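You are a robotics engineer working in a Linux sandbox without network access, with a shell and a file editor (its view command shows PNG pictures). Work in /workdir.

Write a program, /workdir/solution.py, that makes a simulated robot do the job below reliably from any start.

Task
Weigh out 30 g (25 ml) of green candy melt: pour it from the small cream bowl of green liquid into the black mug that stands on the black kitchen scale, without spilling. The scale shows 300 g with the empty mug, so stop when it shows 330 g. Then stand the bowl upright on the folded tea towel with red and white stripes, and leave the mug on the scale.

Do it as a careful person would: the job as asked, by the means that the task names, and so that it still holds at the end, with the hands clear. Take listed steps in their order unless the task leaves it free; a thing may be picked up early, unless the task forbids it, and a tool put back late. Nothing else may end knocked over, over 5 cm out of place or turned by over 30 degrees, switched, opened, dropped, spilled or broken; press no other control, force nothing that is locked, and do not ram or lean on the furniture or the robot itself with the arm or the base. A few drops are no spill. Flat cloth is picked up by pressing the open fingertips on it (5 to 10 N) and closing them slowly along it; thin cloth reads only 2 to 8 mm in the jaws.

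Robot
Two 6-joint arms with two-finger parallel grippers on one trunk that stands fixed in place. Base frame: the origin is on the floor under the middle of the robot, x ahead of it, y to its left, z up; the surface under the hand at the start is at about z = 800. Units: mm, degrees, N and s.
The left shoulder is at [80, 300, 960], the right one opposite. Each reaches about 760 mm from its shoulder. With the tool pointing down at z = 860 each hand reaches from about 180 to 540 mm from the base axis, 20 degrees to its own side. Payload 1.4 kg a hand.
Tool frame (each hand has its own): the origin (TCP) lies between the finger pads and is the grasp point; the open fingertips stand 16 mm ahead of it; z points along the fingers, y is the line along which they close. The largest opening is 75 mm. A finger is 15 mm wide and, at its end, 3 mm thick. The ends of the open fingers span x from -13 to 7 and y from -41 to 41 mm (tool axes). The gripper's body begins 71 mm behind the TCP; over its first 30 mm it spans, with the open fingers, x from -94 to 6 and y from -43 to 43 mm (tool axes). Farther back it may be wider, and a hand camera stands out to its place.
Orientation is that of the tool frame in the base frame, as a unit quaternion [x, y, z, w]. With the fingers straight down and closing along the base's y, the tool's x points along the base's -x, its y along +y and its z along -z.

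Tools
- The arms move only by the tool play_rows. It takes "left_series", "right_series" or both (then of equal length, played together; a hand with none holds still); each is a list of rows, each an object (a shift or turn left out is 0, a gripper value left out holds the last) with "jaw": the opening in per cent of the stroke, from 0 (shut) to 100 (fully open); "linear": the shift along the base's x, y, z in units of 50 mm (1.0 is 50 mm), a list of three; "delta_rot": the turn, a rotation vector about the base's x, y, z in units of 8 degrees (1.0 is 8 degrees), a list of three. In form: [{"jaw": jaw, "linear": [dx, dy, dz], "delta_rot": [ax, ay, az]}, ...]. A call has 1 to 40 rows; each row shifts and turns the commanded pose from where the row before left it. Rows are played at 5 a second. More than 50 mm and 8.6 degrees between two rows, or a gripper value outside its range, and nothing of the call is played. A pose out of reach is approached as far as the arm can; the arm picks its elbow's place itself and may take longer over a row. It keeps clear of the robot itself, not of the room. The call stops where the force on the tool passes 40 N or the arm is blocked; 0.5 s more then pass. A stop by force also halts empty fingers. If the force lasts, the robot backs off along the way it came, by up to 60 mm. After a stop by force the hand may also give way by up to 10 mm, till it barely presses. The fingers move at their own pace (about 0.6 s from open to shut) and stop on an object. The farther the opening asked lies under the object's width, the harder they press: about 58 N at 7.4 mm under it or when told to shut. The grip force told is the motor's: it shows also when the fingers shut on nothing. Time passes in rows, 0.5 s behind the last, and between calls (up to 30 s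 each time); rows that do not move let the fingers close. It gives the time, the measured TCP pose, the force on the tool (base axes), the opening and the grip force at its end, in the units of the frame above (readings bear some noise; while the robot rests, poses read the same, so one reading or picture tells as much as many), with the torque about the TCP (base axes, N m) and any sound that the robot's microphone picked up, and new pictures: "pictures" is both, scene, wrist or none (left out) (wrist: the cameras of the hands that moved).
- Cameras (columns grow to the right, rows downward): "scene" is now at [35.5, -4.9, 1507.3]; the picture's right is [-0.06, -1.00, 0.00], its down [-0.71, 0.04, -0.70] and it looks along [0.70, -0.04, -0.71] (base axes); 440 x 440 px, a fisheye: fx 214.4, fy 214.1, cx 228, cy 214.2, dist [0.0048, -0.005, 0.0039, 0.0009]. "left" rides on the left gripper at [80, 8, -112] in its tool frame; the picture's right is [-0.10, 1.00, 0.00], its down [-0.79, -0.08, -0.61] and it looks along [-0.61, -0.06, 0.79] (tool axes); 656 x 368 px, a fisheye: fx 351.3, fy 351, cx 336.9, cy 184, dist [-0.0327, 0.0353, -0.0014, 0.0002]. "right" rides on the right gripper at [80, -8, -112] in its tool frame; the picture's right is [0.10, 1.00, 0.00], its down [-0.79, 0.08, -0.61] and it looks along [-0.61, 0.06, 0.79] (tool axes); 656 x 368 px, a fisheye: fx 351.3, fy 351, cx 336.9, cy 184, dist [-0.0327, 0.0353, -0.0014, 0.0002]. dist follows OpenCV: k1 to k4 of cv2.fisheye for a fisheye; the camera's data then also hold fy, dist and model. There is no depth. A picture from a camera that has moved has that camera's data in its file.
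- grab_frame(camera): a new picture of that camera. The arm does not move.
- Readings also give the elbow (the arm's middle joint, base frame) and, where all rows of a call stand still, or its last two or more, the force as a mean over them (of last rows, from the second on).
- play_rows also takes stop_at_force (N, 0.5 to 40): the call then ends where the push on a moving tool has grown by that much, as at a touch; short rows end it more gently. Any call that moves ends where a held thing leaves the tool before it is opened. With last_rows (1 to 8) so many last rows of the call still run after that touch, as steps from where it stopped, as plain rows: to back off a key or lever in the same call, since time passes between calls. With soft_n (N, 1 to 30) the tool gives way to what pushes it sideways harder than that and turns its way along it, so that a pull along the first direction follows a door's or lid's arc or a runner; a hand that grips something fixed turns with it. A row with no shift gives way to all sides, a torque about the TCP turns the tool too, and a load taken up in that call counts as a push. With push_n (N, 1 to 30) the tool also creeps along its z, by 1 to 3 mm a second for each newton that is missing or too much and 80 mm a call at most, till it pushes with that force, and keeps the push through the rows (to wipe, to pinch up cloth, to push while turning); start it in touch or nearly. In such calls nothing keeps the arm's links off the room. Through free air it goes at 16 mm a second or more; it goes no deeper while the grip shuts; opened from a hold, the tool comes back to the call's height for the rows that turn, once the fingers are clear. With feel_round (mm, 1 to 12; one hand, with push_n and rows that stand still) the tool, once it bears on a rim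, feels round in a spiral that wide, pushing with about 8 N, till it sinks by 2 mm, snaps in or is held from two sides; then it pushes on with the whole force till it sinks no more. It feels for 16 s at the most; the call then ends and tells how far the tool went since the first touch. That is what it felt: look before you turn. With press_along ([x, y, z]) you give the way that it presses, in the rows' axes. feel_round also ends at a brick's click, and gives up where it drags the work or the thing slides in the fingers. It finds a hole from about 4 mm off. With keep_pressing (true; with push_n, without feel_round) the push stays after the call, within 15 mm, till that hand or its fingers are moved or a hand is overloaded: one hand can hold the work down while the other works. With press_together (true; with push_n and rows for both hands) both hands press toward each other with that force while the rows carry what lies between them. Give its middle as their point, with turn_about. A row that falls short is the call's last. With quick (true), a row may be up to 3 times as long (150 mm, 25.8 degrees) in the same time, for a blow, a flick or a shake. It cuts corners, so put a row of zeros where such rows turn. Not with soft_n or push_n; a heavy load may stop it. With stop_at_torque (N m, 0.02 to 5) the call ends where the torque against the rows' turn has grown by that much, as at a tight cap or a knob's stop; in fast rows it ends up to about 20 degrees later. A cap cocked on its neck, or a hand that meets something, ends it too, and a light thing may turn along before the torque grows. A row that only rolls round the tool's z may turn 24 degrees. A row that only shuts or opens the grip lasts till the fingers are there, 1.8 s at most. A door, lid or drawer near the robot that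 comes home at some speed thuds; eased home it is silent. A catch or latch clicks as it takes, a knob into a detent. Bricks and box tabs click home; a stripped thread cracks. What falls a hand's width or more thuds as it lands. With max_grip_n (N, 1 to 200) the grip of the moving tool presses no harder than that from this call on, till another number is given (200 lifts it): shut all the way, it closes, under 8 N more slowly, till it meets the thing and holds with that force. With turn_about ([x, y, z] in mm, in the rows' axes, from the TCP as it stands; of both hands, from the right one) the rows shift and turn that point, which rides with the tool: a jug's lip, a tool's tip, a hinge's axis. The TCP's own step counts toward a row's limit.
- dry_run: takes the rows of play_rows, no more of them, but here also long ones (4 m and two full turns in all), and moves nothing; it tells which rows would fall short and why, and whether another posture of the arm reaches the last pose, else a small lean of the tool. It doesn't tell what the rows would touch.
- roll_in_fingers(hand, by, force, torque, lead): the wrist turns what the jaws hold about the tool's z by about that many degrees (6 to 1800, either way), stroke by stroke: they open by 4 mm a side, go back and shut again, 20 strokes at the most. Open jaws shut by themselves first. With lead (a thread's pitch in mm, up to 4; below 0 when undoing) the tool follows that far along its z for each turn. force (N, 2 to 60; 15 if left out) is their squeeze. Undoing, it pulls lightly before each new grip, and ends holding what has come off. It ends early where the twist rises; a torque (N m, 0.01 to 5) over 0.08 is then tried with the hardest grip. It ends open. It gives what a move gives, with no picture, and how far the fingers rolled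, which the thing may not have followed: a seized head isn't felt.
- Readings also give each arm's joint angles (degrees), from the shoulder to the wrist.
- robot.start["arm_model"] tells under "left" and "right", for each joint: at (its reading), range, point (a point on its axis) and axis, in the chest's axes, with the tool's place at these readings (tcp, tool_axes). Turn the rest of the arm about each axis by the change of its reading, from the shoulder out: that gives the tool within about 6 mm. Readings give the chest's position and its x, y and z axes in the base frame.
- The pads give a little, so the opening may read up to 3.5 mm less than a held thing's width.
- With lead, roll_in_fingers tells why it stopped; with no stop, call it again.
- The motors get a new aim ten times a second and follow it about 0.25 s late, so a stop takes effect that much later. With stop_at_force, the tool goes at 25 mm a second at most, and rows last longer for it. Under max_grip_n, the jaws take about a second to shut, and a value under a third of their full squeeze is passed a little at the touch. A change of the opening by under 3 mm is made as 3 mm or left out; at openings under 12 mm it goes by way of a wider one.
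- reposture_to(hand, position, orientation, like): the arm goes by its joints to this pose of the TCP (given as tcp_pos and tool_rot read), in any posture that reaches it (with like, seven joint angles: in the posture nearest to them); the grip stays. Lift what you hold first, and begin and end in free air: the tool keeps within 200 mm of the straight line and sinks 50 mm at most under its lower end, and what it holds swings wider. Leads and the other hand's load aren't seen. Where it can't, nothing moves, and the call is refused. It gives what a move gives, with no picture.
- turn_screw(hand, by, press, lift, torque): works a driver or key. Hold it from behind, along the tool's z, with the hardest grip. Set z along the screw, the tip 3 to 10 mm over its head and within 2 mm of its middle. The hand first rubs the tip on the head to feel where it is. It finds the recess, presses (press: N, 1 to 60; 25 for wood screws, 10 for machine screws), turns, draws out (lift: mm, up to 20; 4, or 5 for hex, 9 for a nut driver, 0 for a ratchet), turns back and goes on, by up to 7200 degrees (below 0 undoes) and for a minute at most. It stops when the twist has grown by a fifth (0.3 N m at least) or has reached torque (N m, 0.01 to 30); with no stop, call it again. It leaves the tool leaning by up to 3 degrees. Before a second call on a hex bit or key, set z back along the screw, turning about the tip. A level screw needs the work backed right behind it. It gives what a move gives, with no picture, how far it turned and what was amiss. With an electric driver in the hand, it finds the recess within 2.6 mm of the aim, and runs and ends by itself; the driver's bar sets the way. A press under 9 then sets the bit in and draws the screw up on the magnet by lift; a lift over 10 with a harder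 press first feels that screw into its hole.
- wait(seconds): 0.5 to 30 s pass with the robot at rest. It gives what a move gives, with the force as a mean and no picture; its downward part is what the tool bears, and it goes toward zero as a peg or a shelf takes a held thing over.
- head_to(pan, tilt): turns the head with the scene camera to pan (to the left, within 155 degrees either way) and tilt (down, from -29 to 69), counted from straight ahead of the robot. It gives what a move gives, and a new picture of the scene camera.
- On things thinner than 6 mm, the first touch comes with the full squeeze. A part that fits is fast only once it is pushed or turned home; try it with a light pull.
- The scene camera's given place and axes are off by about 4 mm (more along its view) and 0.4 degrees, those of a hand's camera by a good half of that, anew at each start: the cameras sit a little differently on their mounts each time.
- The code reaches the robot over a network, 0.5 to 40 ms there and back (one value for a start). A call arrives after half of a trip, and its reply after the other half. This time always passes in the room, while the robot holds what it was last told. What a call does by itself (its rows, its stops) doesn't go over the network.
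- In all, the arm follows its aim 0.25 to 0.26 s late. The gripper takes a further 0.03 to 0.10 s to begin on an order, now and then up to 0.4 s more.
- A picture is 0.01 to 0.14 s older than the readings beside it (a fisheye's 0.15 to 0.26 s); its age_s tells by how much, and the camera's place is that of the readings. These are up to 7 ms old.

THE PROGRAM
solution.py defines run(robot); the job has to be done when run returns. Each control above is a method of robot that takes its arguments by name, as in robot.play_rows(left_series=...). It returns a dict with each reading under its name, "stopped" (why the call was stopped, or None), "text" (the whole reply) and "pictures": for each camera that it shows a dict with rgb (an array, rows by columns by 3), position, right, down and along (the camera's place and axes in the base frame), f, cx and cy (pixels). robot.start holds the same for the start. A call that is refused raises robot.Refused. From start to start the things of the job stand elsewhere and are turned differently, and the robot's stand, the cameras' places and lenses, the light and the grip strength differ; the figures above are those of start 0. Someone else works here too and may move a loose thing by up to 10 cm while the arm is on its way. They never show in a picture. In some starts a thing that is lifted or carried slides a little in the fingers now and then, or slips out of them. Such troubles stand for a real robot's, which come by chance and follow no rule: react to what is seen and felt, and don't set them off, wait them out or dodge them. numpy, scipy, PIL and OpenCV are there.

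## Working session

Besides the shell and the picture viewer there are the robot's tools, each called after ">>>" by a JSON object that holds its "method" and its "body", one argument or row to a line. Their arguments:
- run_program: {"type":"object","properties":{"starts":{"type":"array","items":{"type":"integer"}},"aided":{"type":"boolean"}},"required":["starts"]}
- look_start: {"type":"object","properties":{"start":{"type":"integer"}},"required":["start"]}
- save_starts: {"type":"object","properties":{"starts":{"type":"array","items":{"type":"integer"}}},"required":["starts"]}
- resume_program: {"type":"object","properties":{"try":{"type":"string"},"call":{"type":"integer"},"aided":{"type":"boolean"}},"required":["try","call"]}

Start 0 reads:
clock: 0.0
left_tcp_pos: [397.9, 297.5, 885.4]
left_tool_rot: [0.005, 1.0, -0.003, 0.002]
left_force: [-0.3, 0.2, 0.6]
left_torque: [0.0, 0.02, -0.01]
left_width: 75.0
left_grasp_force: 0.1
left_joint angles: [0.3, 26.7, 0.0, 93.2, 59.9, 89.6, -0.3]
left_elbow: [198.1, 298.9, 1196.0]
right_tcp_pos: [396.8, -299.4, 884.4]
right_tool_rot: [-0.004, 1.0, -0.003, -0.001]
right_force: [-0.3, 0.0, 0.5]
right_torque: [-0.01, 0.03, 0.0]
right_width: 75.0
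right_grasp_force: 0.0
right_joint angles: [0.3, 26.8, 0.0, 93.3, 60.0, 90.3, -0.2]
right_elbow: [199.1, -299.0, 1196.0]
chest position: [0.1, 0.0, 960.2]
chest axes: [[1.0, 0.0, 0.0], [0.0, 1.0, 0.0], [0.0, 0.0, 1.0]]
head pan, tilt: [-3.5, 45.6]
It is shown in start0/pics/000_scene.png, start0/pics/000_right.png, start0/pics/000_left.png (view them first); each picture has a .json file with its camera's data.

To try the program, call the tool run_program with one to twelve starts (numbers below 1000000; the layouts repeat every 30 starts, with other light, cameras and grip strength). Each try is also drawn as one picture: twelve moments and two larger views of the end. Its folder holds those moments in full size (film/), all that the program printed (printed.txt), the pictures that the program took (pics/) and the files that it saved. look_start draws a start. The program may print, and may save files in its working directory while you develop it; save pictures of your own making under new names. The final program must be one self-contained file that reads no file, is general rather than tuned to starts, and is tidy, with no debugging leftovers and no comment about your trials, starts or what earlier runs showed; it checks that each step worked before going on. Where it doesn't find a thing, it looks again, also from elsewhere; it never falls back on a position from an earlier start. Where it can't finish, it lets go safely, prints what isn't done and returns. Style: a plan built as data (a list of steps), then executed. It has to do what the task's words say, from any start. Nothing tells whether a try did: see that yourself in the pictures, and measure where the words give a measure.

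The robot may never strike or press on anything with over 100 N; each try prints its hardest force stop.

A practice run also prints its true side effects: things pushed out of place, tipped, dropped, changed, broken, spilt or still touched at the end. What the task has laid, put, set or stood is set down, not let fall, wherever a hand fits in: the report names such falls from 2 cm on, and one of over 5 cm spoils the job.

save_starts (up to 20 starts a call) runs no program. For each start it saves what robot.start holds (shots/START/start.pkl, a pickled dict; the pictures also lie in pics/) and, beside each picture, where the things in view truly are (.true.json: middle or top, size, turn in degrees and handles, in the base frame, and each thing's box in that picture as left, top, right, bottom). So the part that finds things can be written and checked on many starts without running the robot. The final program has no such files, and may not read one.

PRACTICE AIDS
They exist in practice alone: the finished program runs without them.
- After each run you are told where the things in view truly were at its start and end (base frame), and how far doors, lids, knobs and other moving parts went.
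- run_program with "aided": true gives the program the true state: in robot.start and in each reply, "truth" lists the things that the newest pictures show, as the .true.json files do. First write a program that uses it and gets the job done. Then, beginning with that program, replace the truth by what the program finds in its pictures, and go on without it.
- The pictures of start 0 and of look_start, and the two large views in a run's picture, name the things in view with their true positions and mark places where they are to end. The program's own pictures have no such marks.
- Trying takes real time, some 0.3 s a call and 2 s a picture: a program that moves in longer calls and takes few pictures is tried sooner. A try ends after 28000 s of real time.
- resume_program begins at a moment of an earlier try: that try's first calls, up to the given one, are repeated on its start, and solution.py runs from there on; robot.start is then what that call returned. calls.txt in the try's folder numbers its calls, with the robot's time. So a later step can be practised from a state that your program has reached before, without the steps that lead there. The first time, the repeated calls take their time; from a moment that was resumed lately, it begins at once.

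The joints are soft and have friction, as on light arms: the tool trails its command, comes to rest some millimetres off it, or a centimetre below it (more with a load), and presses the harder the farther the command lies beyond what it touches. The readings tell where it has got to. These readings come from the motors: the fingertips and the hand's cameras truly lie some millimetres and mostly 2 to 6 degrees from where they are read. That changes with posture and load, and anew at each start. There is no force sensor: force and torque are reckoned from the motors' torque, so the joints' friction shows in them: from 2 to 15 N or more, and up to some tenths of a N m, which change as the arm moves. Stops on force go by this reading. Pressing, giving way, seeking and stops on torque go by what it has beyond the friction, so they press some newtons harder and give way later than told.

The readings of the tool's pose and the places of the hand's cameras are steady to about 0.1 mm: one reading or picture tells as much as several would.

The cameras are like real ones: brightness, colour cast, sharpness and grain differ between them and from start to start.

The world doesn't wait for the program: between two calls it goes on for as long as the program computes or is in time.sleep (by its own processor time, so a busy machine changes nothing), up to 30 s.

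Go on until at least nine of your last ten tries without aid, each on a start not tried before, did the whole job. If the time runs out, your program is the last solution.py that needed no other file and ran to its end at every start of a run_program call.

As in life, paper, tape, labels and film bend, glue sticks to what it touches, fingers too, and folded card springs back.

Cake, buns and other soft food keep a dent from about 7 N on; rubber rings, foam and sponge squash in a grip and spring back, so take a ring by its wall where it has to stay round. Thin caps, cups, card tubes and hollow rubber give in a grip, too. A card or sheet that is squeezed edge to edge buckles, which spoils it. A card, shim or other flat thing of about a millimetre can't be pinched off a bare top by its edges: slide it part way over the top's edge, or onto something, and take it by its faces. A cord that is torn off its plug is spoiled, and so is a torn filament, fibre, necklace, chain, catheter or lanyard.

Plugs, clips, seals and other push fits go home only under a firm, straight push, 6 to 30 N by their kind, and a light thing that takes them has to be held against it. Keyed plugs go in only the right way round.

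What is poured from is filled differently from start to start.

```bash
cd /workdir; ls -laR . | head -50; cat start0/pics/*.json; nproc; free -g; python3 -V; python3 -c "import cv2, scipy, numpy; print(cv2.__version__, scipy.__version__, numpy.__version__)"
```

```text
.:
total 16
drwxr-xr-x  4 agent agent 4096 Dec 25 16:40 .
drwxr-xr-x 22 root  root  4096 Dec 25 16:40 ..
drwxr-xr-x  2 agent agent 4096 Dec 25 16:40 pics
drwxr-xr-x  3 agent agent 4096 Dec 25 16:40 start0

./pics:
total 8
drwxr-xr-x 2 agent agent 4096 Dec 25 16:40 .
drwxr-xr-x 4 agent agent 4096 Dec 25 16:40 ..

./start0:
total 12
drwxr-xr-x 3 agent agent 4096 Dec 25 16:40 .
drwxr-xr-x 4 agent agent 4096 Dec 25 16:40 ..
drwxr-xr-x 2 agent agent 4096 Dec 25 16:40 pics

./start0/pics:
total 956
drwxr-xr-x 2 agent agent   4096 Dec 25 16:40 .
drwxr-xr-x 3 agent agent   4096 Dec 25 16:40 ..
-rw-r--r-- 1 agent agent    273 Jan  1  1970 000_left.json
-rw-r--r-- 1 agent agent 327587 Jan  1  1970 000_left.png
-rw-r--r-- 1 agent agent    272 Jan  1  1970 000_right.json
-rw-r--r-- 1 agent agent 332967 Jan  1  1970 000_right.png
-rw-r--r-- 1 agent agent    269 Jan  1  1970 000_scene.json
-rw-r--r-- 1 agent agent 291167 Jan  1  1970 000_scene.png
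{"position": [318.6, 306.7, 997.2], "right": [0.1073, 0.9942, -0.0066], "down": [0.784, -0.0805, 0.6155], "along": [0.6113, -0.0713, -0.7882], "f": 351.3, "cx": 336.9, "cy": 184.0, "fy": 351.0, "dist": [-0.0327, 0.0353, -0.0014, 0.0002], "model": "fisheye", "age_s": 0.179}{"position": [317.4, -306.3, 997.5], "right": [-0.1057, 0.9944, -0.006], "down": [0.7876, 0.0875, 0.6099], "along": [0.607, 0.0597, -0.7925], "f": 351.3, "cx": 336.9, "cy": 184.0, "fy": 351.0, "dist": [-0.0327, 0.0353, -0.0014, 0.0002], "model": "fisheye", "age_s": 0.195}{"position": [35.5, -4.9, 1507.3], "right": [-0.0603, -0.9982, 0.0], "down": [-0.7135, 0.0431, -0.6993], "along": [0.698, -0.0422, -0.7148], "f": 214.4, "cx": 228.0, "cy": 214.2, "fy": 214.1, "dist": [0.0048, -0.005, 0.0039, 0.0009], "model": "fisheye", "age_s": 0.221}2
               total        used        free      shared  buff/cache   available
Mem:               3           0           3           0           0           3
Swap:              0           0           0
Python 3.13.15
4.12.0 1.16.1 2.3.5
```

View /workdir/start0/pics/000_scene.png

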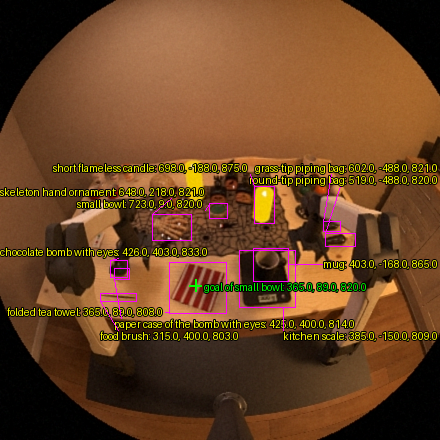

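View /workdir/start0/pics/000_right.png

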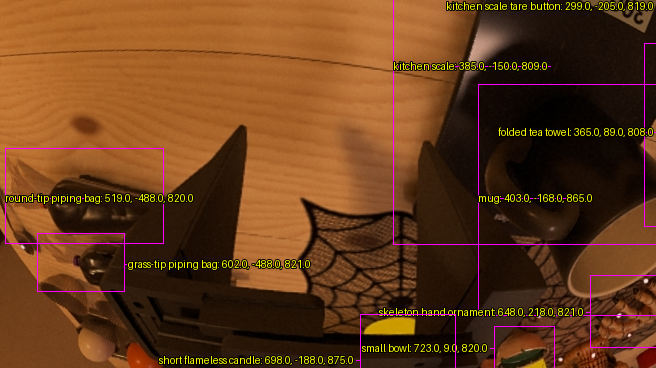

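View /workdir/start0/pics/000_left.png

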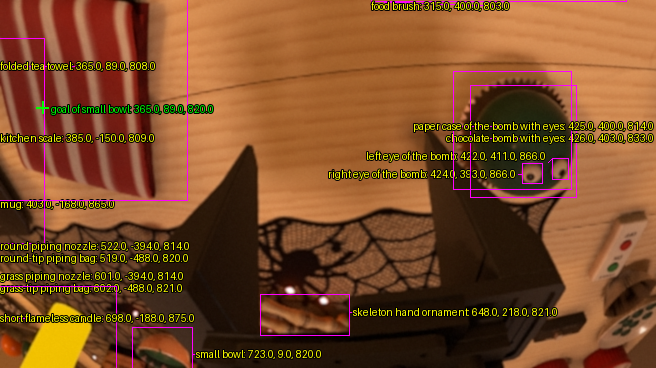

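>>> {"method": "save_starts", "body": {
  "starts": [0,1,2,3,4,5,6,7,8,9,10,11,12,13,14,15,16,17,18,19]
}}

```text
shots/0: start.pkl, pics/000_scene.true.json, pics/000_right.true.json, pics/000_left.true.json
shots/1: start.pkl, pics/000_scene.true.json, pics/000_right.true.json, pics/000_left.true.json
shots/2: start.pkl, pics/000_scene.true.json, pics/000_right.true.json, pics/000_left.true.json
shots/3: start.pkl, pics/000_scene.true.json, pics/000_right.true.json, pics/000_left.true.json
shots/4: start.pkl, pics/000_scene.true.json, pics/000_right.true.json, pics/000_left.true.json
shots/5: start.pkl, pics/000_scene.true.json, pics/000_right.true.json, pics/000_left.true.json
shots/6: start.pkl, pics/000_scene.true.json, pics/000_right.true.json, pics/000_left.true.json
shots/7: start.pkl, pics/000_scene.true.json, pics/000_right.true.json, pics/000_left.true.json
shots/8: start.pkl, pics/000_scene.true.json, pics/000_right.true.json, pics/000_left.true.json
shots/9: start.pkl, pics/000_scene.true.json, pics/000_right.true.json, pics/000_left.true.json
shots/10: start.pkl, pics/000_scene.true.json, pics/000_right.true.json, pics/000_left.true.json
shots/11: start.pkl, pics/000_scene.true.json, pics/000_right.true.json, pics/000_left.true.json
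shots/12: start.pkl, pics/000_scene.true.json, pics/000_right.true.json, pics/000_left.true.json
shots/13: start.pkl, pics/000_scene.true.json, pics/000_right.true.json, pics/000_left.true.json
shots/14: start.pkl, pics/000_scene.true.json, pics/000_right.true.json, pics/000_left.true.json
shots/15: start.pkl, pics/000_scene.true.json, pics/000_right.true.json, pics/000_left.true.json
shots/16: start.pkl, pics/000_scene.true.json, pics/000_right.true.json, pics/000_left.true.json
shots/17: start.pkl, pics/000_scene.true.json, pics/000_right.true.json, pics/000_left.true.json
shots/18: start.pkl, pics/000_scene.true.json, pics/000_right.true.json, pics/000_left.true.json
shots/19: start.pkl, pics/000_scene.true.json, pics/000_right.true.json, pics/000_left.true.json
```

```bash
cd /workdir; ls -R shots/0; cat shots/0/pics/000_scene.true.json; python3 -c "
import pickle
d=pickle.load(open('shots/0/start.pkl','rb'))
for k,v in d.items():
    if k=='pictures':
        for c,p in v.items(): print(c,{a:(b if a!='rgb' else b.shape) for a,b in p.items()})
    else: print(k, repr(v))
"
```

```text
shots/0:
pics
start.pkl

shots/0/pics:
000_left.json
000_left.png
000_left.true.json
000_right.json
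000_right.png
000_right.true.json
000_scene.json
000_scene.png
000_scene.true.json
{"time_s": 0.0, "things": [{"name": "small bowl", "centre": [723.0, 9.0, 820.0], "size": [81.0, 81.0, 39.0], "yaw": -175.0, "tilt": 0, "foot_top_z": [800.0, 839.0], "box": [209, 203, 227, 218]}, {"name": "mug", "centre": [403.0, -168.0, 865.0], "size": [116.0, 78.0, 95.0], "yaw": -90.0, "tilt": 0, "foot_top_z": [818.0, 913.0], "handles": [[403.0, -222.0, 873.0]], "box": [253, 248, 288, 281]}, {"name": "folded tea towel", "centre": [365.0, 89.0, 808.0], "size": [158.0, 164.0, 17.0], "yaw": -110.0, "tilt": 0, "foot_top_z": [799.0, 817.0], "box": [169, 262, 226, 313]}, {"name": "right eye of the bomb", "centre": [424.0, 393.0, 866.0], "size": [11.0, 10.0, 4.0], "yaw": -136.0, "tilt": 16, "foot_top_z": [862.0, 870.0]}, {"name": "left eye of the bomb", "centre": [422.0, 411.0, 866.0], "size": [11.0, 10.0, 4.0], "yaw": -99.0, "tilt": 15, "foot_top_z": [862.0, 870.0]}, {"name": "chocolate bomb with eyes", "centre": [426.0, 403.0, 833.0], "size": [64.0, 64.0, 64.0], "yaw": -110.0, "tilt": 0, "foot_top_z": [801.0, 865.0], "box": [110, 260, 127, 277]}, {"name": "paper case of the bomb with eyes", "centre": [425.0, 400.0, 814.0], "size": [79.0, 79.0, 29.0], "yaw": -90.0, "tilt": 0, "foot_top_z": [800.0, 829.0], "box": [114, 268, 129, 279]}, {"name": "food brush", "centre": [315.0, 400.0, 803.0], "size": [153.0, 7.0, 6.0], "yaw": -90.0, "tilt": 0, "foot_top_z": [800.0, 806.0], "box": [100, 293, 136, 301]}, {"name": "kitchen scale tare button", "centre": [299.0, -205.0, 819.0], "handles": [[299.0, -205.0, 821.0]], "moves": "slides", "axis": [0.0, 0.0, -1.0], "now": -0.0, "shut_open": [0.0, 2.0]}, {"name": "kitchen scale", "centre": [385.0, -150.0, 809.0], "size": [170.0, 220.0, 18.0], "yaw": -90.0, "tilt":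 0, "foot_top_z": [800.0, 818.0], "box": [239, 250, 295, 307]}, {"name": "round piping nozzle", "centre": [522.0, -394.0, 814.0], "size": [29.0, 29.0, 49.0], "yaw": -4.0, "tilt": 89, "foot_top_z": [796.0, 832.0]}, {"name": "round-tip piping bag", "centre": [519.0, -488.0, 820.0], "corners": [[521.0, -553.0, 825.0], [532.0, -420.0, 811.0], [513.0, -420.0, 815.0], [512.0, -552.0, 830.0]], "top_z": 847.0, "box": [325, 233, 355, 246]}, {"name": "grass piping nozzle", "centre": [601.0, -394.0, 814.0], "size": [29.0, 29.0, 49.0], "yaw": -177.0, "tilt": 90, "foot_top_z": [798.0, 831.0]}, {"name": "skeleton hand ornament", "centre": [648.0, 218.0, 821.0], "size": [175.0, 135.0, 41.0], "yaw": -90.0, "tilt": 0, "foot_top_z": [800.0, 841.0], "box": [152, 214, 191, 240]}, {"name": "grass-tip piping bag", "centre": [602.0, -488.0, 821.0], "corners": [[611.0, -420.0, 822.0], [592.0, -421.0, 808.0], [589.0, -536.0, 821.0], [609.0, -546.0, 827.0]], "top_z": 848.0, "box": [323, 221, 340, 231]}, {"name": "short flameless candle", "centre": [698.0, -188.0, 875.0], "size": [76.0, 76.0, 150.0], "yaw": -50.0, "tilt": 0, "foot_top_z": [800.0, 950.0], "box": [254, 186, 274, 223]}]}stopped None
text 'clock: 0.0\nleft_tcp_pos: [397.9, 297.5, 885.4]\nleft_tool_rot: [0.005, 1.0, -0.003, 0.002]\nleft_force: [-0.3, 0.2, 0.6]\nleft_torque: [0.0, 0.02, -0.01]\nleft_width: 75.0\nleft_grasp_force: 0.1\nleft_joint angles: [0.3, 26.7, 0.0, 93.2, 59.9, 89.6, -0.3]\nleft_elbow: [198.1, 298.9, 1196.0]\nright_tcp_pos: [396.8, -299.4, 884.4]\nright_tool_rot: [-0.004, 1.0, -0.003, -0.001]\nright_force: [-0.3, 0.0, 0.5]\nright_torque: [-0.01, 0.03, 0.0]\nright_width: 75.0\nright_grasp_force: 0.0\nright_joint angles: [0.3, 26.8, 0.0, 93.3, 60.0, 90.3, -0.2]\nright_elbow: [199.1, -299.0, 1196.0]\nchest position: [0.1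, 0.0, 960.2]\nchest axes: [[1.0, 0.0, 0.0], [0.0, 1.0, 0.0], [0.0, 0.0, 1.0]]\nhead pan, tilt: [-3.5, 45.6]'
clock 0.0
left_tcp_pos [397.9, 297.5, 885.4]
left_tool_rot [0.005, 1.0, -0.003, 0.002]
left_force [-0.3, 0.2, 0.6]
left_torque [0.0, 0.02, -0.01]
left_width 75.0
left_grasp_force 0.1
left_joint angles [0.3, 26.7, 0.0, 93.2, 59.9, 89.6, -0.3]
left_elbow [198.1, 298.9, 1196.0]
right_tcp_pos [396.8, -299.4, 884.4]
right_tool_rot [-0.004, 1.0, -0.003, -0.001]
right_force [-0.3, 0.0, 0.5]
right_torque [-0.01, 0.03, 0.0]
right_width 75.0
right_grasp_force 0.0
right_joint angles [0.3, 26.8, 0.0, 93.3, 60.0, 90.3, -0.2]
right_elbow [199.1, -299.0, 1196.0]
chest position [0.1, 0.0, 960.2]
chest axes [[1.0, 0.0, 0.0], [0.0, 1.0, 0.0], [0.0, 0.0, 1.0]]
head pan, tilt [-3.5, 45.6]
scene {'position': array([  35.5,   -4.9, 1507.3]), 'right': array([-0.0603, -0.9982,  0.    ]), 'down': array([-0.7135,  0.0431, -0.6993]), 'along': array([ 0.698 , -0.0422, -0.7148]), 'f': 214.4, 'cx': 228.0, 'cy': 214.2, 'fy': 214.1, 'dist': array([ 0.0048, -0.005 ,  0.0039,  0.0009]), 'model': 'fisheye', 'age_s': 0.221, 'rgb': (440, 440, 3)}
right {'position': array([ 317.4, -306.3,  997.5]), 'right': array([-0.1057,  0.9944, -0.006 ]), 'down': array([0.7876, 0.0875, 0.6099]), 'along': array([ 0.607 ,  0.0597, -0.7925]), 'f': 351.3, 'cx': 336.9, 'cy': 184.0, 'fy': 351.0, 'dist': array([-0.0327,  0.0353, -0.0014,  0.0002]), 'model': 'fisheye', 'age_s': 0.195, 'rgb': (368, 656, 3)}
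left {'position': array([318.6, 306.7, 997.2]), 'right': array([ 0.1073,  0.9942, -0.0066]), 'down': array([ 0.784 , -0.0805,  0.6155]), 'along': array([ 0.6113, -0.0713, -0.7882]), 'f': 351.3, 'cx': 336.9, 'cy': 184.0, 'fy': 351.0, 'dist': array([-0.0327,  0.0353, -0.0014,  0.0002]), 'model': 'fisheye', 'age_s': 0.179, 'rgb': (368, 656, 3)}
arm_model {'left': {'at': [0.28, 26.66, 0.0, 93.2, 59.9, 89.62, -0.29], 'range': [[-148.0, 173.0], [-88.0, 118.0], [0.0, 0.0], [2.0, 175.0], [-88.0, 88.0], [2.0, 178.0], [-118.0, 118.0]], 'point': [[60.0, 300.0, -40.9], [80.0, 299.9, 0.0], [80.0, 299.9, 0.0], [198.5, 299.3, 235.9], [440.8, 298.1, 166.0], [480.6, 297.9, 92.1], [441.2, 297.9, 56.7]], 'axis': [[0.0, 0.0, -1.0], [0.0049, 1.0, 0.0], [0.0, 0.0, 0.0], [0.0049, 1.0, 0.0], [0.0049, 1.0, 0.0], [1.0, -0.0049, 0.004], [-0.004, 0.0067, 1.0]], 'slides': [False, False, False, False, False, False, False], 'tcp': [397.8, 297.4, -74.5], 'tool_axes': [[-0.9999, 0.01, -0.0041], [0.01, 0.9999, -0.0066], [0.004, -0.0067, -1.0]]}, 'right': {'at': [0.27, 26.82, 0.0, 93.31, 59.98, 90.32, -0.2], 'range': [[-148.0, 173.0], [-88.0, 118.0], [0.0, 0.0], [2.0, 175.0], [-88.0, 88.0], [2.0, 178.0], [-118.0, 118.0]], 'point': [[60.0, -300.0, -40.9], [80.0, -299.9, 0.0], [80.0, -299.9, 0.0], [199.1, -299.3, 235.6], [441.1, -298.2, 164.5], [480.5, -298.0, 90.4], [440.9, -298.4, 55.2]], 'axis': [[0.0, 0.0, 1.0], [-0.0047, 1.0, 0.0], [0.0, 0.0, 0.0], [-0.0047, 1.0, 0.0], [-0.0047, 1.0, 0.0], [-1.0, -0.0047, 0.0019], [-0.0019, -0.0056, -1.0]], 'slides': [False, False, False, False, False, False, False], 'tcp': [396.7, -299.5, -75.7], 'tool_axes': [[-1.0, -0.0082, 0.0019], [-0.0082, 1.0, -0.0055], [-0.0019, -0.0056, -1.0]]}}
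```

>>> {"method": "save_starts", "body": {
  "starts": [20,21,22,23,24,25,26,27,28,29]
}}

```text
shots/20: start.pkl, pics/000_scene.true.json, pics/000_right.true.json, pics/000_left.true.json
shots/21: start.pkl, pics/000_scene.true.json, pics/000_right.true.json, pics/000_left.true.json
shots/22: start.pkl, pics/000_scene.true.json, pics/000_right.true.json, pics/000_left.true.json
shots/23: start.pkl, pics/000_scene.true.json, pics/000_right.true.json, pics/000_left.true.json
shots/24: start.pkl, pics/000_scene.true.json, pics/000_right.true.json, pics/000_left.true.json
shots/25: start.pkl, pics/000_scene.true.json, pics/000_right.true.json, pics/000_left.true.json
shots/26: start.pkl, pics/000_scene.true.json, pics/000_right.true.json, pics/000_left.true.json
shots/27: start.pkl, pics/000_scene.true.json, pics/000_right.true.json, pics/000_left.true.json
shots/28: start.pkl, pics/000_scene.true.json, pics/000_right.true.json, pics/000_left.true.json
shots/29: start.pkl, pics/000_scene.true.json, pics/000_right.true.json, pics/000_left.true.json
```

```bash
cd /workdir; cat > /tmp/a.py <<'E'
import pickle, json, cv2, numpy as np
for s in range(30):
    d=pickle.load(open(f'shots/{s}/start.pkl','rb'))
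    t={}
    for c in ['scene','left','right']:
        for x in json.load(open(f'shots/{s}/pics/000_{c}.true.json'))['things']: t[x['name']]=x
    o=f"{s} head {d['head pan, tilt']} cam {d['pictures']['scene']['position']} L{d['left_tcp_pos']}"
    print(o)
    for n in ['small bowl','mug','kitchen scale','folded tea towel','short flameless candle','skeleton hand ornament']:
        x=t.get(n)
        if x: print('    ',n[:12],x.get('centre'),x.get('size'),x.get('yaw'),x.get('foot_top_z'),x.get('handles',''))
    print('    ',[k for k in t if k not in ['small bowl','mug','kitchen scale','folded tea towel','short flameless candle','skeleton hand ornament']]) if s<4 else None
E
python3 /tmp/a.py
```

```text
0 head [-3.5, 45.6] cam [  35.5   -4.9 1507.3] L[397.9, 297.5, 885.4]
     small bowl [723.0, 9.0, 820.0] [81.0, 81.0, 39.0] -175.0 [800.0, 839.0] 
     mug [403.0, -168.0, 865.0] [116.0, 78.0, 95.0] -90.0 [818.0, 913.0] [[403.0, -222.0, 873.0]]
     kitchen scal [385.0, -150.0, 809.0] [170.0, 220.0, 18.0] -90.0 [800.0, 818.0] 
     folded tea t [365.0, 89.0, 808.0] [158.0, 164.0, 17.0] -110.0 [799.0, 817.0] 
     short flamel [698.0, -188.0, 875.0] [76.0, 76.0, 150.0] -50.0 [800.0, 950.0] 
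     skeleton han [648.0, 218.0, 821.0] [175.0, 135.0, 41.0] -90.0 [800.0, 841.0] 
     ['right eye of the bomb', 'left eye of the bomb', 'chocolate bomb with eyes', 'paper case of the bomb with eyes', 'food brush', 'kitchen scale tare button', 'round piping nozzle', 'round-tip piping bag', 'grass piping nozzle', 'grass-tip piping bag']
1 head [25.3, 42.5] cam [  30.1   36.  1511.8] L[397.0, 300.9, 885.9]
     small bowl [710.0, 47.0, 820.0] [81.0, 81.0, 39.0] 106.0 [800.0, 839.0] 
     mug [403.0, -168.0, 865.0] [116.0, 78.0, 95.0] -90.0 [818.0, 913.0] [[403.0, -222.0, 873.0]]
     kitchen scal [385.0, -150.0, 809.0] [170.0, 220.0, 18.0] -90.0 [800.0, 818.0] 
     folded tea t [381.0, 138.0, 808.0] [158.0, 164.0, 17.0] -150.0 [799.0, 817.0] 
     short flamel [698.0, -188.0, 875.0] [76.0, 76.0, 150.0] -50.0 [800.0, 950.0] 
     skeleton han [648.0, 218.0, 821.0] [175.0, 135.0, 41.0] -90.0 [800.0, 841.0] 
     ['right eye of the bomb', 'left eye of the bomb', 'chocolate bomb with eyes', 'paper case of the bomb with eyes', 'food brush', 'kitchen scale tare button', 'round-tip piping bag', 'grass piping nozzle', 'grass-tip piping bag', 'remote off button']
2 head [14.4, 57.6] cam [  21.8   17.4 1491.4] L[396.9, 301.4, 885.0]
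     small bowl [650.0, -77.0, 820.0] [81.0, 81.0, 39.0] 27.0 [800.0, 839.0] 
     mug [353.0, -268.0, 865.0] [116.0, 78.0, 95.0] -90.0 [818.0, 913.0] [[353.0, -322.0, 873.0]]
     kitchen scal [335.0, -250.0, 809.0] [170.0, 220.0, 18.0] -90.0 [800.0, 818.0] 
     folded tea t [300.0, 51.0, 808.0] [158.0, 164.0, 17.0] 122.0 [799.0, 817.0] 
     short flamel [648.0, -288.0, 875.0] [76.0, 76.0, 150.0] -50.0 [800.0, 950.0] 
     ['right eye of the bomb', 'left eye of the bomb', 'chocolate bomb with eyes', 'paper case of the bomb with eyes', 'food brush', 'round piping nozzle', 'remote off button', 'grass piping nozzle', 'candle remote', 'remote on button', 'candy eye']
3 head [-16.4, 68.0] cam [   9.4  -16.3 1478.7] L[397.9, 297.2, 885.2]
     small bowl [691.0, -7.0, 820.0] [81.0, 81.0, 39.0] 65.0 [800.0, 839.0] 
     mug [403.0, -218.0, 865.0] [116.0, 78.0, 95.0] -90.0 [818.0, 913.0] [[403.0, -272.0, 873.0]]
     kitchen scal [385.0, -200.0, 809.0] [170.0, 220.0, 18.0] -90.0 [800.0, 818.0] 
     folded tea t [360.0, 101.0, 808.0] [158.0, 164.0, 17.0] 162.0 [799.0, 817.0] 
     skeleton han [648.0, 168.0, 821.0] [175.0, 135.0, 41.0] -90.0 [800.0, 841.0] 
     ['left eye of the bomb', 'kitchen scale tare button', 'chocolate bomb with eyes', 'paper case of the bomb with eyes', 'food brush', 'remote off button', 'candle remote', 'remote on button', 'round-tip piping bag', 'grass piping nozzle', 'grass-tip piping bag']
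4 head [-4.4, 59.9] cam [  21.1   -5.2 1488.6] L[394.8, 301.5, 888.4]
     small bowl [762.0, 140.0, 820.0] [81.0, 81.0, 39.0] -115.0 [800.0, 839.0] 
     mug [453.0, -68.0, 865.0] [116.0, 78.0, 95.0] -90.0 [818.0, 913.0] [[453.0, -122.0, 873.0]]
     kitchen scal [435.0, -50.0, 809.0] [170.0, 220.0, 18.0] -90.0 [800.0, 818.0] 
     folded tea t [380.0, 205.0, 808.0] [158.0, 164.0, 17.0] 24.0 [799.0, 817.0] 
     skeleton han [698.0, 318.0, 821.0] [175.0, 135.0, 41.0] -90.0 [800.0, 841.0] 
5 head [-0.7, 68.8] cam [ 1.040e+01 -7.000e-01  1.479e+03] L[397.1, 302.3, 886.6]
     small bowl [646.0, -113.0, 820.0] [81.0, 81.0, 39.0] -124.0 [800.0, 839.0] 
     mug [453.0, -218.0, 865.0] [116.0, 78.0, 95.0] -90.0 [818.0, 913.0] [[453.0, -272.0, 873.0]]
     kitchen scal [435.0, -200.0, 809.0] [170.0, 220.0, 18.0] -90.0 [800.0, 818.0] 
     folded tea t [380.0, 43.0, 808.0] [158.0, 164.0, 17.0] -104.0 [799.0, 817.0] 
     skeleton han [698.0, 168.0, 821.0] [175.0, 135.0, 41.0] -90.0 [800.0, 841.0] 
6 head [2.1, 68.0] cam [  12.6    2.1 1476.8] L[397.6, 301.9, 884.4]
     small bowl [708.0, -76.0, 820.0] [81.0, 81.0, 39.0] 106.0 [800.0, 839.0] 
     mug [403.0, -268.0, 865.0] [116.0, 78.0, 95.0] -90.0 [818.0, 913.0] [[403.0, -322.0, 873.0]]
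     kitchen scal [385.0, -250.0, 809.0] [170.0, 220.0, 18.0] -90.0 [800.0, 818.0] 
     folded tea t [328.0, -41.0, 808.0] [158.0, 164.0, 17.0] -5.0 [799.0, 817.0] 
     skeleton han [648.0, 118.0, 821.0] [175.0, 135.0, 41.0] -90.0 [800.0, 841.0] 
7 head [14.6, 45.9] cam [  32.8   20.5 1506.9] L[398.9, 300.9, 885.6]
     small bowl [765.0, 131.0, 820.0] [81.0, 81.0, 39.0] -80.0 [800.0, 839.0] 
     mug [453.0, -68.0, 865.0] [116.0, 78.0, 95.0] -90.0 [818.0, 913.0] [[453.0, -122.0, 873.0]]
     kitchen scal [435.0, -50.0, 809.0] [170.0, 220.0, 18.0] -90.0 [800.0, 818.0] 
     folded tea t [429.0, 288.0, 808.0] [158.0, 164.0, 17.0] 16.0 [799.0, 817.0] 
     skeleton han [698.0, 318.0, 821.0] [175.0, 135.0, 41.0] -90.0 [800.0, 841.0] 
8 head [-17.5, 38.1] cam [  37.2  -26.3 1518.4] L[398.2, 301.9, 886.7]
     small bowl [619.0, -37.0, 820.0] [81.0, 81.0, 39.0] -75.0 [800.0, 839.0] 
     mug [453.0, -218.0, 865.0] [116.0, 78.0, 95.0] -90.0 [818.0, 913.0] [[453.0, -272.0, 873.0]]
     kitchen scal [435.0, -200.0, 809.0] [170.0, 220.0, 18.0] -90.0 [800.0, 818.0] 
     folded tea t [413.0, 118.0, 808.0] [158.0, 164.0, 17.0] -40.0 [799.0, 817.0] 
     skeleton han [698.0, 168.0, 821.0] [175.0, 135.0, 41.0] -90.0 [800.0, 841.0] 
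9 head [-11.1, 53.6] cam [  26.9  -14.4 1496.4] L[393.3, 303.1, 891.3]
     small bowl [653.0, -96.0, 820.0] [81.0, 81.0, 39.0] -88.0 [800.0, 839.0] 
     mug [353.0, -268.0, 865.0] [116.0, 78.0, 95.0] -90.0 [818.0, 913.0] [[353.0, -322.0, 873.0]]
     kitchen scal [335.0, -250.0, 809.0] [170.0, 220.0, 18.0] -90.0 [800.0, 818.0] 
     folded tea t [319.0, -26.0, 808.0] [158.0, 164.0, 17.0] -122.0 [799.0, 817.0] 
     short flamel [648.0, -288.0, 875.0] [76.0, 76.0, 150.0] -50.0 [800.0, 950.0] 
10 head [-25.0, 45.4] cam [  28.2  -34.5 1507.5] L[396.7, 301.0, 885.0]
     small bowl [674.0, -85.0, 820.0] [81.0, 81.0, 39.0] -93.0 [800.0, 839.0] 
     mug [353.0, -268.0, 865.0] [116.0, 78.0, 95.0] -90.0 [818.0, 913.0] [[353.0, -322.0, 873.0]]
     kitchen scal [335.0, -250.0, 809.0] [170.0, 220.0, 18.0] -90.0 [800.0, 818.0] 
     folded tea t [280.0, 33.0, 808.0] [158.0, 164.0, 17.0] 66.0 [799.0, 817.0] 
     short flamel [648.0, -288.0, 875.0] [76.0, 76.0, 150.0] -50.0 [800.0, 950.0] 
11 head [31.2, 67.3] cam [   3.8   30.2 1480.5] L[396.4, 300.0, 885.8]
     small bowl [690.0, 28.0, 820.0] [81.0, 81.0, 39.0] 26.0 [800.0, 839.0] 
     mug [403.0, -168.0, 865.0] [116.0, 78.0, 95.0] -90.0 [818.0, 913.0] [[403.0, -222.0, 873.0]]
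     kitchen scal [385.0, -150.0, 809.0] [170.0, 220.0, 18.0] -90.0 [800.0, 818.0] 
     folded tea t [321.0, 66.0, 808.0] [158.0, 164.0, 17.0] -144.0 [799.0, 817.0] 
     short flamel [698.0, -188.0, 875.0] [76.0, 76.0, 150.0] -50.0 [800.0, 950.0] 
     skeleton han [648.0, 218.0, 821.0] [175.0, 135.0, 41.0] -90.0 [800.0, 841.0] 
12 head [-20.6, 56.9] cam [  20.2  -24.8 1492.1] L[397.1, 300.7, 884.9]
     small bowl [755.0, 48.0, 820.0] [81.0, 81.0, 39.0] 176.0 [800.0, 839.0] 
     mug [453.0, -118.0, 865.0] [116.0, 78.0, 95.0] -90.0 [818.0, 913.0] [[453.0, -172.0, 873.0]]
     kitchen scal [435.0, -100.0, 809.0] [170.0, 220.0, 18.0] -90.0 [800.0, 818.0] 
     folded tea t [393.0, 124.0, 808.0] [158.0, 164.0, 17.0] 14.0 [799.0, 817.0] 
     skeleton han [698.0, 268.0, 821.0] [175.0, 135.0, 41.0] -90.0 [800.0, 841.0] 
13 head [13.4, 65.1] cam [  13.4   14.2 1482.8] L[397.9, 300.7, 885.2]
     small bowl [691.0, 8.0, 820.0] [81.0, 81.0, 39.0] 11.0 [800.0, 839.0] 
     mug [503.0, -118.0, 865.0] [116.0, 78.0, 95.0] -90.0 [818.0, 913.0] [[503.0, -172.0, 873.0]]
     kitchen scal [485.0, -100.0, 809.0] [170.0, 220.0, 18.0] -90.0 [800.0, 818.0] 
     folded tea t [435.0, 210.0, 808.0] [158.0, 164.0, 17.0] -20.0 [799.0, 817.0] 
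     skeleton han [748.0, 268.0, 821.0] [175.0, 135.0, 41.0] -90.0 [800.0, 841.0] 
14 head [19.0, 46.6] cam [  30.5   26.3 1505.8] L[397.8, 300.9, 886.5]
     small bowl [685.0, 58.0, 820.0] [81.0, 81.0, 39.0] 122.0 [800.0, 839.0] 
     mug [403.0, -168.0, 865.0] [116.0, 78.0, 95.0] -90.0 [818.0, 913.0] [[403.0, -222.0, 873.0]]
     kitchen scal [385.0, -150.0, 809.0] [170.0, 220.0, 18.0] -90.0 [800.0, 818.0] 
     folded tea t [357.0, 195.0, 808.0] [158.0, 164.0, 17.0] 57.0 [799.0, 817.0] 
     short flamel [698.0, -188.0, 875.0] [76.0, 76.0, 150.0] -50.0 [800.0, 950.0] 
     skeleton han [648.0, 218.0, 821.0] [175.0, 135.0, 41.0] -90.0 [800.0, 841.0] 
15 head [-16.3, 48.9] cam [  29.7  -22.2 1502.7] L[399.4, 299.7, 887.4]
     small bowl [587.0, -118.0, 820.0] [81.0, 81.0, 39.0] -172.0 [800.0, 839.0] 
     mug [353.0, -218.0, 865.0] [116.0, 78.0, 95.0] -90.0 [818.0, 913.0] [[353.0, -272.0, 873.0]]
     kitchen scal [335.0, -200.0, 809.0] [170.0, 220.0, 18.0] -90.0 [800.0, 818.0] 
     folded tea t [311.0, 70.0, 808.0] [158.0, 164.0, 17.0] 163.0 [799.0, 817.0] 
     short flamel [648.0, -238.0, 875.0] [76.0, 76.0, 150.0] -50.0 [800.0, 950.0] 
     skeleton han [598.0, 168.0, 821.0] [175.0, 135.0, 41.0] -90.0 [800.0, 841.0] 
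16 head [-17.7, 68.8] cam [   7.9  -17.2 1478.7] L[396.9, 299.9, 884.7]
     small bowl [711.0, 107.0, 820.0] [81.0, 81.0, 39.0] 26.0 [800.0, 839.0] 
     mug [453.0, -118.0, 865.0] [116.0, 78.0, 95.0] -90.0 [818.0, 913.0] [[453.0, -172.0, 873.0]]
     kitchen scal [435.0, -100.0, 809.0] [170.0, 220.0, 18.0] -90.0 [800.0, 818.0] 
     folded tea t [381.0, 103.0, 808.0] [158.0, 164.0, 17.0] -106.0 [799.0, 817.0] 
     skeleton han [698.0, 268.0, 821.0] [175.0, 135.0, 41.0] -90.0 [800.0, 841.0] 
17 head [-3.2, 57.1] cam [  24.4   -3.9 1491.9] L[397.4, 302.9, 884.7]
     small bowl [614.0, -52.0, 820.0] [81.0, 81.0, 39.0] -39.0 [800.0, 839.0] 
     mug [353.0, -268.0, 865.0] [116.0, 78.0, 95.0] -90.0 [818.0, 913.0] [[353.0, -322.0, 873.0]]
     kitchen scal [335.0, -250.0, 809.0] [170.0, 220.0, 18.0] -90.0 [800.0, 818.0] 
     folded tea t [316.0, 77.0, 808.0] [158.0, 164.0, 17.0] -173.0 [799.0, 817.0] 
     short flamel [648.0, -288.0, 875.0] [76.0, 76.0, 150.0] -50.0 [800.0, 950.0] 
18 head [11.5, 43.0] cam [  36.1   16.8 1511.1] L[398.0, 301.4, 886.9]
     small bowl [681.0, -119.0, 820.0] [81.0, 81.0, 39.0] 178.0 [800.0, 839.0] 
     mug [453.0, -218.0, 865.0] [116.0, 78.0, 95.0] -90.0 [818.0, 913.0] [[453.0, -272.0, 873.0]]
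     kitchen scal [435.0, -200.0, 809.0] [170.0, 220.0, 18.0] -90.0 [800.0, 818.0] 
     folded tea t [423.0, 101.0, 808.0] [158.0, 164.0, 17.0] -93.0 [799.0, 817.0] 
     skeleton han [698.0, 168.0, 821.0] [175.0, 135.0, 41.0] -90.0 [800.0, 841.0] 
19 head [-23.1, 56.3] cam [  19.7  -28.  1492.9] L[397.1, 298.1, 885.9]
     small bowl [652.0, -100.0, 820.0] [81.0, 81.0, 39.0] 112.0 [800.0, 839.0] 
     mug [453.0, -218.0, 865.0] [116.0, 78.0, 95.0] -90.0 [818.0, 913.0] [[453.0, -272.0, 873.0]]
     kitchen scal [435.0, -200.0, 809.0] [170.0, 220.0, 18.0] -90.0 [800.0, 818.0] 
     folded tea t [412.0, 124.0, 808.0] [158.0, 164.0, 17.0] 158.0 [799.0, 817.0] 
     skeleton han [698.0, 168.0, 821.0] [175.0, 135.0, 41.0] -90.0 [800.0, 841.0] 
20 head [0.9, 32.9] cam [4.4200e+01 1.4000e+00 1.5265e+03] L[397.7, 299.6, 885.0]
     small bowl [741.0, -69.0, 820.0] [81.0, 81.0, 39.0] -89.0 [800.0, 839.0] 
     mug [503.0, -168.0, 865.0] [116.0, 78.0, 95.0] -90.0 [818.0, 913.0] [[503.0, -222.0, 873.0]]
     kitchen scal [485.0, -150.0, 809.0] [170.0, 220.0, 18.0] -90.0 [800.0, 818.0] 
     folded tea t [466.0, 80.0, 808.0] [158.0, 164.0, 17.0] -45.0 [799.0, 817.0] 
     short flamel [798.0, -188.0, 875.0] [76.0, 76.0, 150.0] -50.0 [800.0, 950.0] 
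     skeleton han [748.0, 218.0, 821.0] [175.0, 135.0, 41.0] -90.0 [800.0, 841.0] 
21 head [18.1, 46.1] cam [  31.2   25.2 1506.5] L[397.9, 299.6, 884.9]
     small bowl [652.0, -64.0, 820.0] [81.0, 81.0, 39.0] 2.0 [800.0, 839.0] 
     mug [403.0, -168.0, 865.0] [116.0, 78.0, 95.0] -90.0 [818.0, 913.0] [[403.0, -222.0, 873.0]]
     kitchen scal [385.0, -150.0, 809.0] [170.0, 220.0, 18.0] -90.0 [800.0, 818.0] 
     folded tea t [354.0, 189.0, 808.0] [158.0, 164.0, 17.0] -116.0 [799.0, 817.0] 
     short flamel [698.0, -188.0, 875.0] [76.0, 76.0, 150.0] -50.0 [800.0, 950.0] 
     skeleton han [648.0, 218.0, 821.0] [175.0, 135.0, 41.0] -90.0 [800.0, 841.0] 
22 head [29.3, 68.8] cam [   3.2   27.5 1479. ] L[393.7, 299.6, 889.2]
     small bowl [612.0, -50.0, 820.0] [81.0, 81.0, 39.0] -33.0 [800.0, 839.0] 
     mug [403.0, -168.0, 865.0] [116.0, 78.0, 95.0] -90.0 [818.0, 913.0] [[403.0, -222.0, 873.0]]
     kitchen scal [385.0, -150.0, 809.0] [170.0, 220.0, 18.0] -90.0 [800.0, 818.0] 
     folded tea t [366.0, 140.0, 808.0] [158.0, 164.0, 17.0] 175.0 [799.0, 817.0] 
     short flamel [698.0, -188.0, 875.0] [76.0, 76.0, 150.0] -50.0 [800.0, 950.0] 
     skeleton han [648.0, 218.0, 821.0] [175.0, 135.0, 41.0] -90.0 [800.0, 841.0] 
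23 head [24.0, 68.8] cam [   5.5   23.  1479.1] L[397.5, 297.1, 885.1]
     small bowl [736.0, 156.0, 820.0] [81.0, 81.0, 39.0] 61.0 [800.0, 839.0] 
     mug [453.0, -68.0, 865.0] [116.0, 78.0, 95.0] -90.0 [818.0, 913.0] [[453.0, -122.0, 873.0]]
     kitchen scal [435.0, -50.0, 809.0] [170.0, 220.0, 18.0] -90.0 [800.0, 818.0] 
     folded tea t [399.0, 200.0, 808.0] [158.0, 164.0, 17.0] 5.0 [799.0, 817.0] 
     skeleton han [698.0, 318.0, 821.0] [175.0, 135.0, 41.0] -90.0 [800.0, 841.0] 
24 head [3.7, 40.7] cam [  39.3    5.5 1514.4] L[398.0, 300.0, 885.4]
     small bowl [707.0, 62.0, 820.0] [81.0, 81.0, 39.0] 14.0 [800.0, 839.0] 
     mug [403.0, -118.0, 865.0] [116.0, 78.0, 95.0] -90.0 [818.0, 913.0] [[403.0, -172.0, 873.0]]
     kitchen scal [385.0, -100.0, 809.0] [170.0, 220.0, 18.0] -90.0 [800.0, 818.0] 
     folded tea t [334.0, 147.0, 808.0] [158.0, 164.0, 17.0] -97.0 [799.0, 817.0] 
     skeleton han [648.0, 268.0, 821.0] [175.0, 135.0, 41.0] -90.0 [800.0, 841.0] 
25 head [12.1, 68.8] cam [   9.1   11.8 1479. ] L[398.4, 299.6, 885.0]
     small bowl [710.0, -46.0, 820.0] [81.0, 81.0, 39.0] 19.0 [800.0, 839.0] 
     mug [403.0, -218.0, 865.0] [116.0, 78.0, 95.0] -90.0 [818.0, 913.0] [[403.0, -272.0, 873.0]]
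     kitchen scal [385.0, -200.0, 809.0] [170.0, 220.0, 18.0] -90.0 [800.0, 818.0] 
     folded tea t [318.0, 82.0, 808.0] [158.0, 164.0, 17.0] -148.0 [799.0, 817.0] 
     skeleton han [648.0, 168.0, 821.0] [175.0, 135.0, 41.0] -90.0 [800.0, 841.0] 
26 head [29.3, 68.8] cam [   3.1   27.7 1479. ] L[398.0, 300.2, 885.1]
     small bowl [595.0, 45.0, 820.0] [81.0, 81.0, 39.0] -158.0 [800.0, 841.0] 
     mug [403.0, -168.0, 865.0] [116.0, 78.0, 95.0] -90.0 [818.0, 913.0] [[403.0, -222.0, 873.0]]
     kitchen scal [385.0, -150.0, 809.0] [170.0, 220.0, 18.0] -90.0 [800.0, 818.0] 
     folded tea t [320.0, 150.0, 808.0] [158.0, 164.0, 17.0] -81.0 [799.0, 817.0] 
     short flamel [698.0, -188.0, 875.0] [76.0, 76.0, 150.0] -50.0 [800.0, 950.0] 
     skeleton han [648.0, 218.0, 821.0] [175.0, 135.0, 41.0] -90.0 [800.0, 841.0] 
27 head [-2.8, 40.2] cam [  39.7   -4.2 1515.3] L[393.1, 300.1, 889.4]
     small bowl [673.0, 61.0, 820.0] [81.0, 81.0, 39.0] 73.0 [800.0, 839.0] 
     mug [403.0, -168.0, 865.0] [116.0, 78.0, 95.0] -90.0 [818.0, 913.0] [[403.0, -222.0, 873.0]]
     kitchen scal [385.0, -150.0, 809.0] [170.0, 220.0, 18.0] -90.0 [800.0, 818.0] 
     folded tea t [370.0, 121.0, 808.0] [158.0, 164.0, 17.0] -43.0 [799.0, 817.0] 
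     short flamel [698.0, -188.0, 875.0] [76.0, 76.0, 150.0] -50.0 [800.0, 950.0] 
     skeleton han [648.0, 218.0, 821.0] [175.0, 135.0, 41.0] -90.0 [800.0, 841.0] 
28 head [-23.7, 68.8] cam [   5.6  -22.6 1479. ] L[394.3, 300.6, 888.3]
     small bowl [709.0, -42.0, 820.0] [81.0, 81.0, 39.0] -45.0 [800.0, 839.0] 
     mug [453.0, -268.0, 865.0] [116.0, 78.0, 95.0] -90.0 [818.0, 913.0] [[453.0, -322.0, 873.0]]
     kitchen scal [435.0, -250.0, 809.0] [170.0, 220.0, 18.0] -90.0 [800.0, 818.0] 
     folded tea t [425.0, 85.0, 808.0] [158.0, 164.0, 17.0] 18.0 [799.0, 817.0] 
     skeleton han [698.0, 118.0, 821.0] [175.0, 135.0, 41.0] -90.0 [800.0, 841.0] 
29 head [-2.1, 55.8] cam [  25.9   -2.6 1493.5] L[398.5, 300.9, 885.8]
     small bowl [667.0, 72.0, 820.0] [81.0, 81.0, 39.0] 94.0 [800.0, 839.0] 
     mug [403.0, -168.0, 865.0] [116.0, 78.0, 95.0] -90.0 [818.0, 913.0] [[403.0, -222.0, 873.0]]
     kitchen scal [385.0, -150.0, 809.0] [170.0, 220.0, 18.0] -90.0 [800.0, 818.0] 
     folded tea t [347.0, 60.0, 808.0] [158.0, 164.0, 17.0] 172.0 [799.0, 817.0] 
     short flamel [698.0, -188.0, 875.0] [76.0, 76.0, 150.0] -50.0 [800.0, 950.0] 
     skeleton han [648.0, 218.0, 821.0] [175.0, 135.0, 41.0] -90.0 [800.0, 841.0] 
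```

```bash
cd /workdir; mkdir -p v; cat > /tmp/a.py <<'E'
import pickle, json, cv2, numpy as np
for s in (0,8):
    d=pickle.load(open(f'shots/{s}/start.pkl','rb'))
    im=d['pictures']['scene']['rgb'][...,::-1]
    cv2.imwrite(f'v/s{s}.png',cv2.resize(im[130:370,30:410],None,fx=4,fy=4,interpolation=cv2.INTER_CUBIC))
ims=[]
for s in range(12):
    d=pickle.load(open(f'shots/{s}/start.pkl','rb'))
    ims.append(d['pictures']['scene']['rgb'][...,::-1])
cv2.imwrite('v/m.png',np.vstack([np.hstack(ims[i*4:i*4+4]) for i in range(3)]))
E
python3 /tmp/a.py
```

```text
(no output)
```

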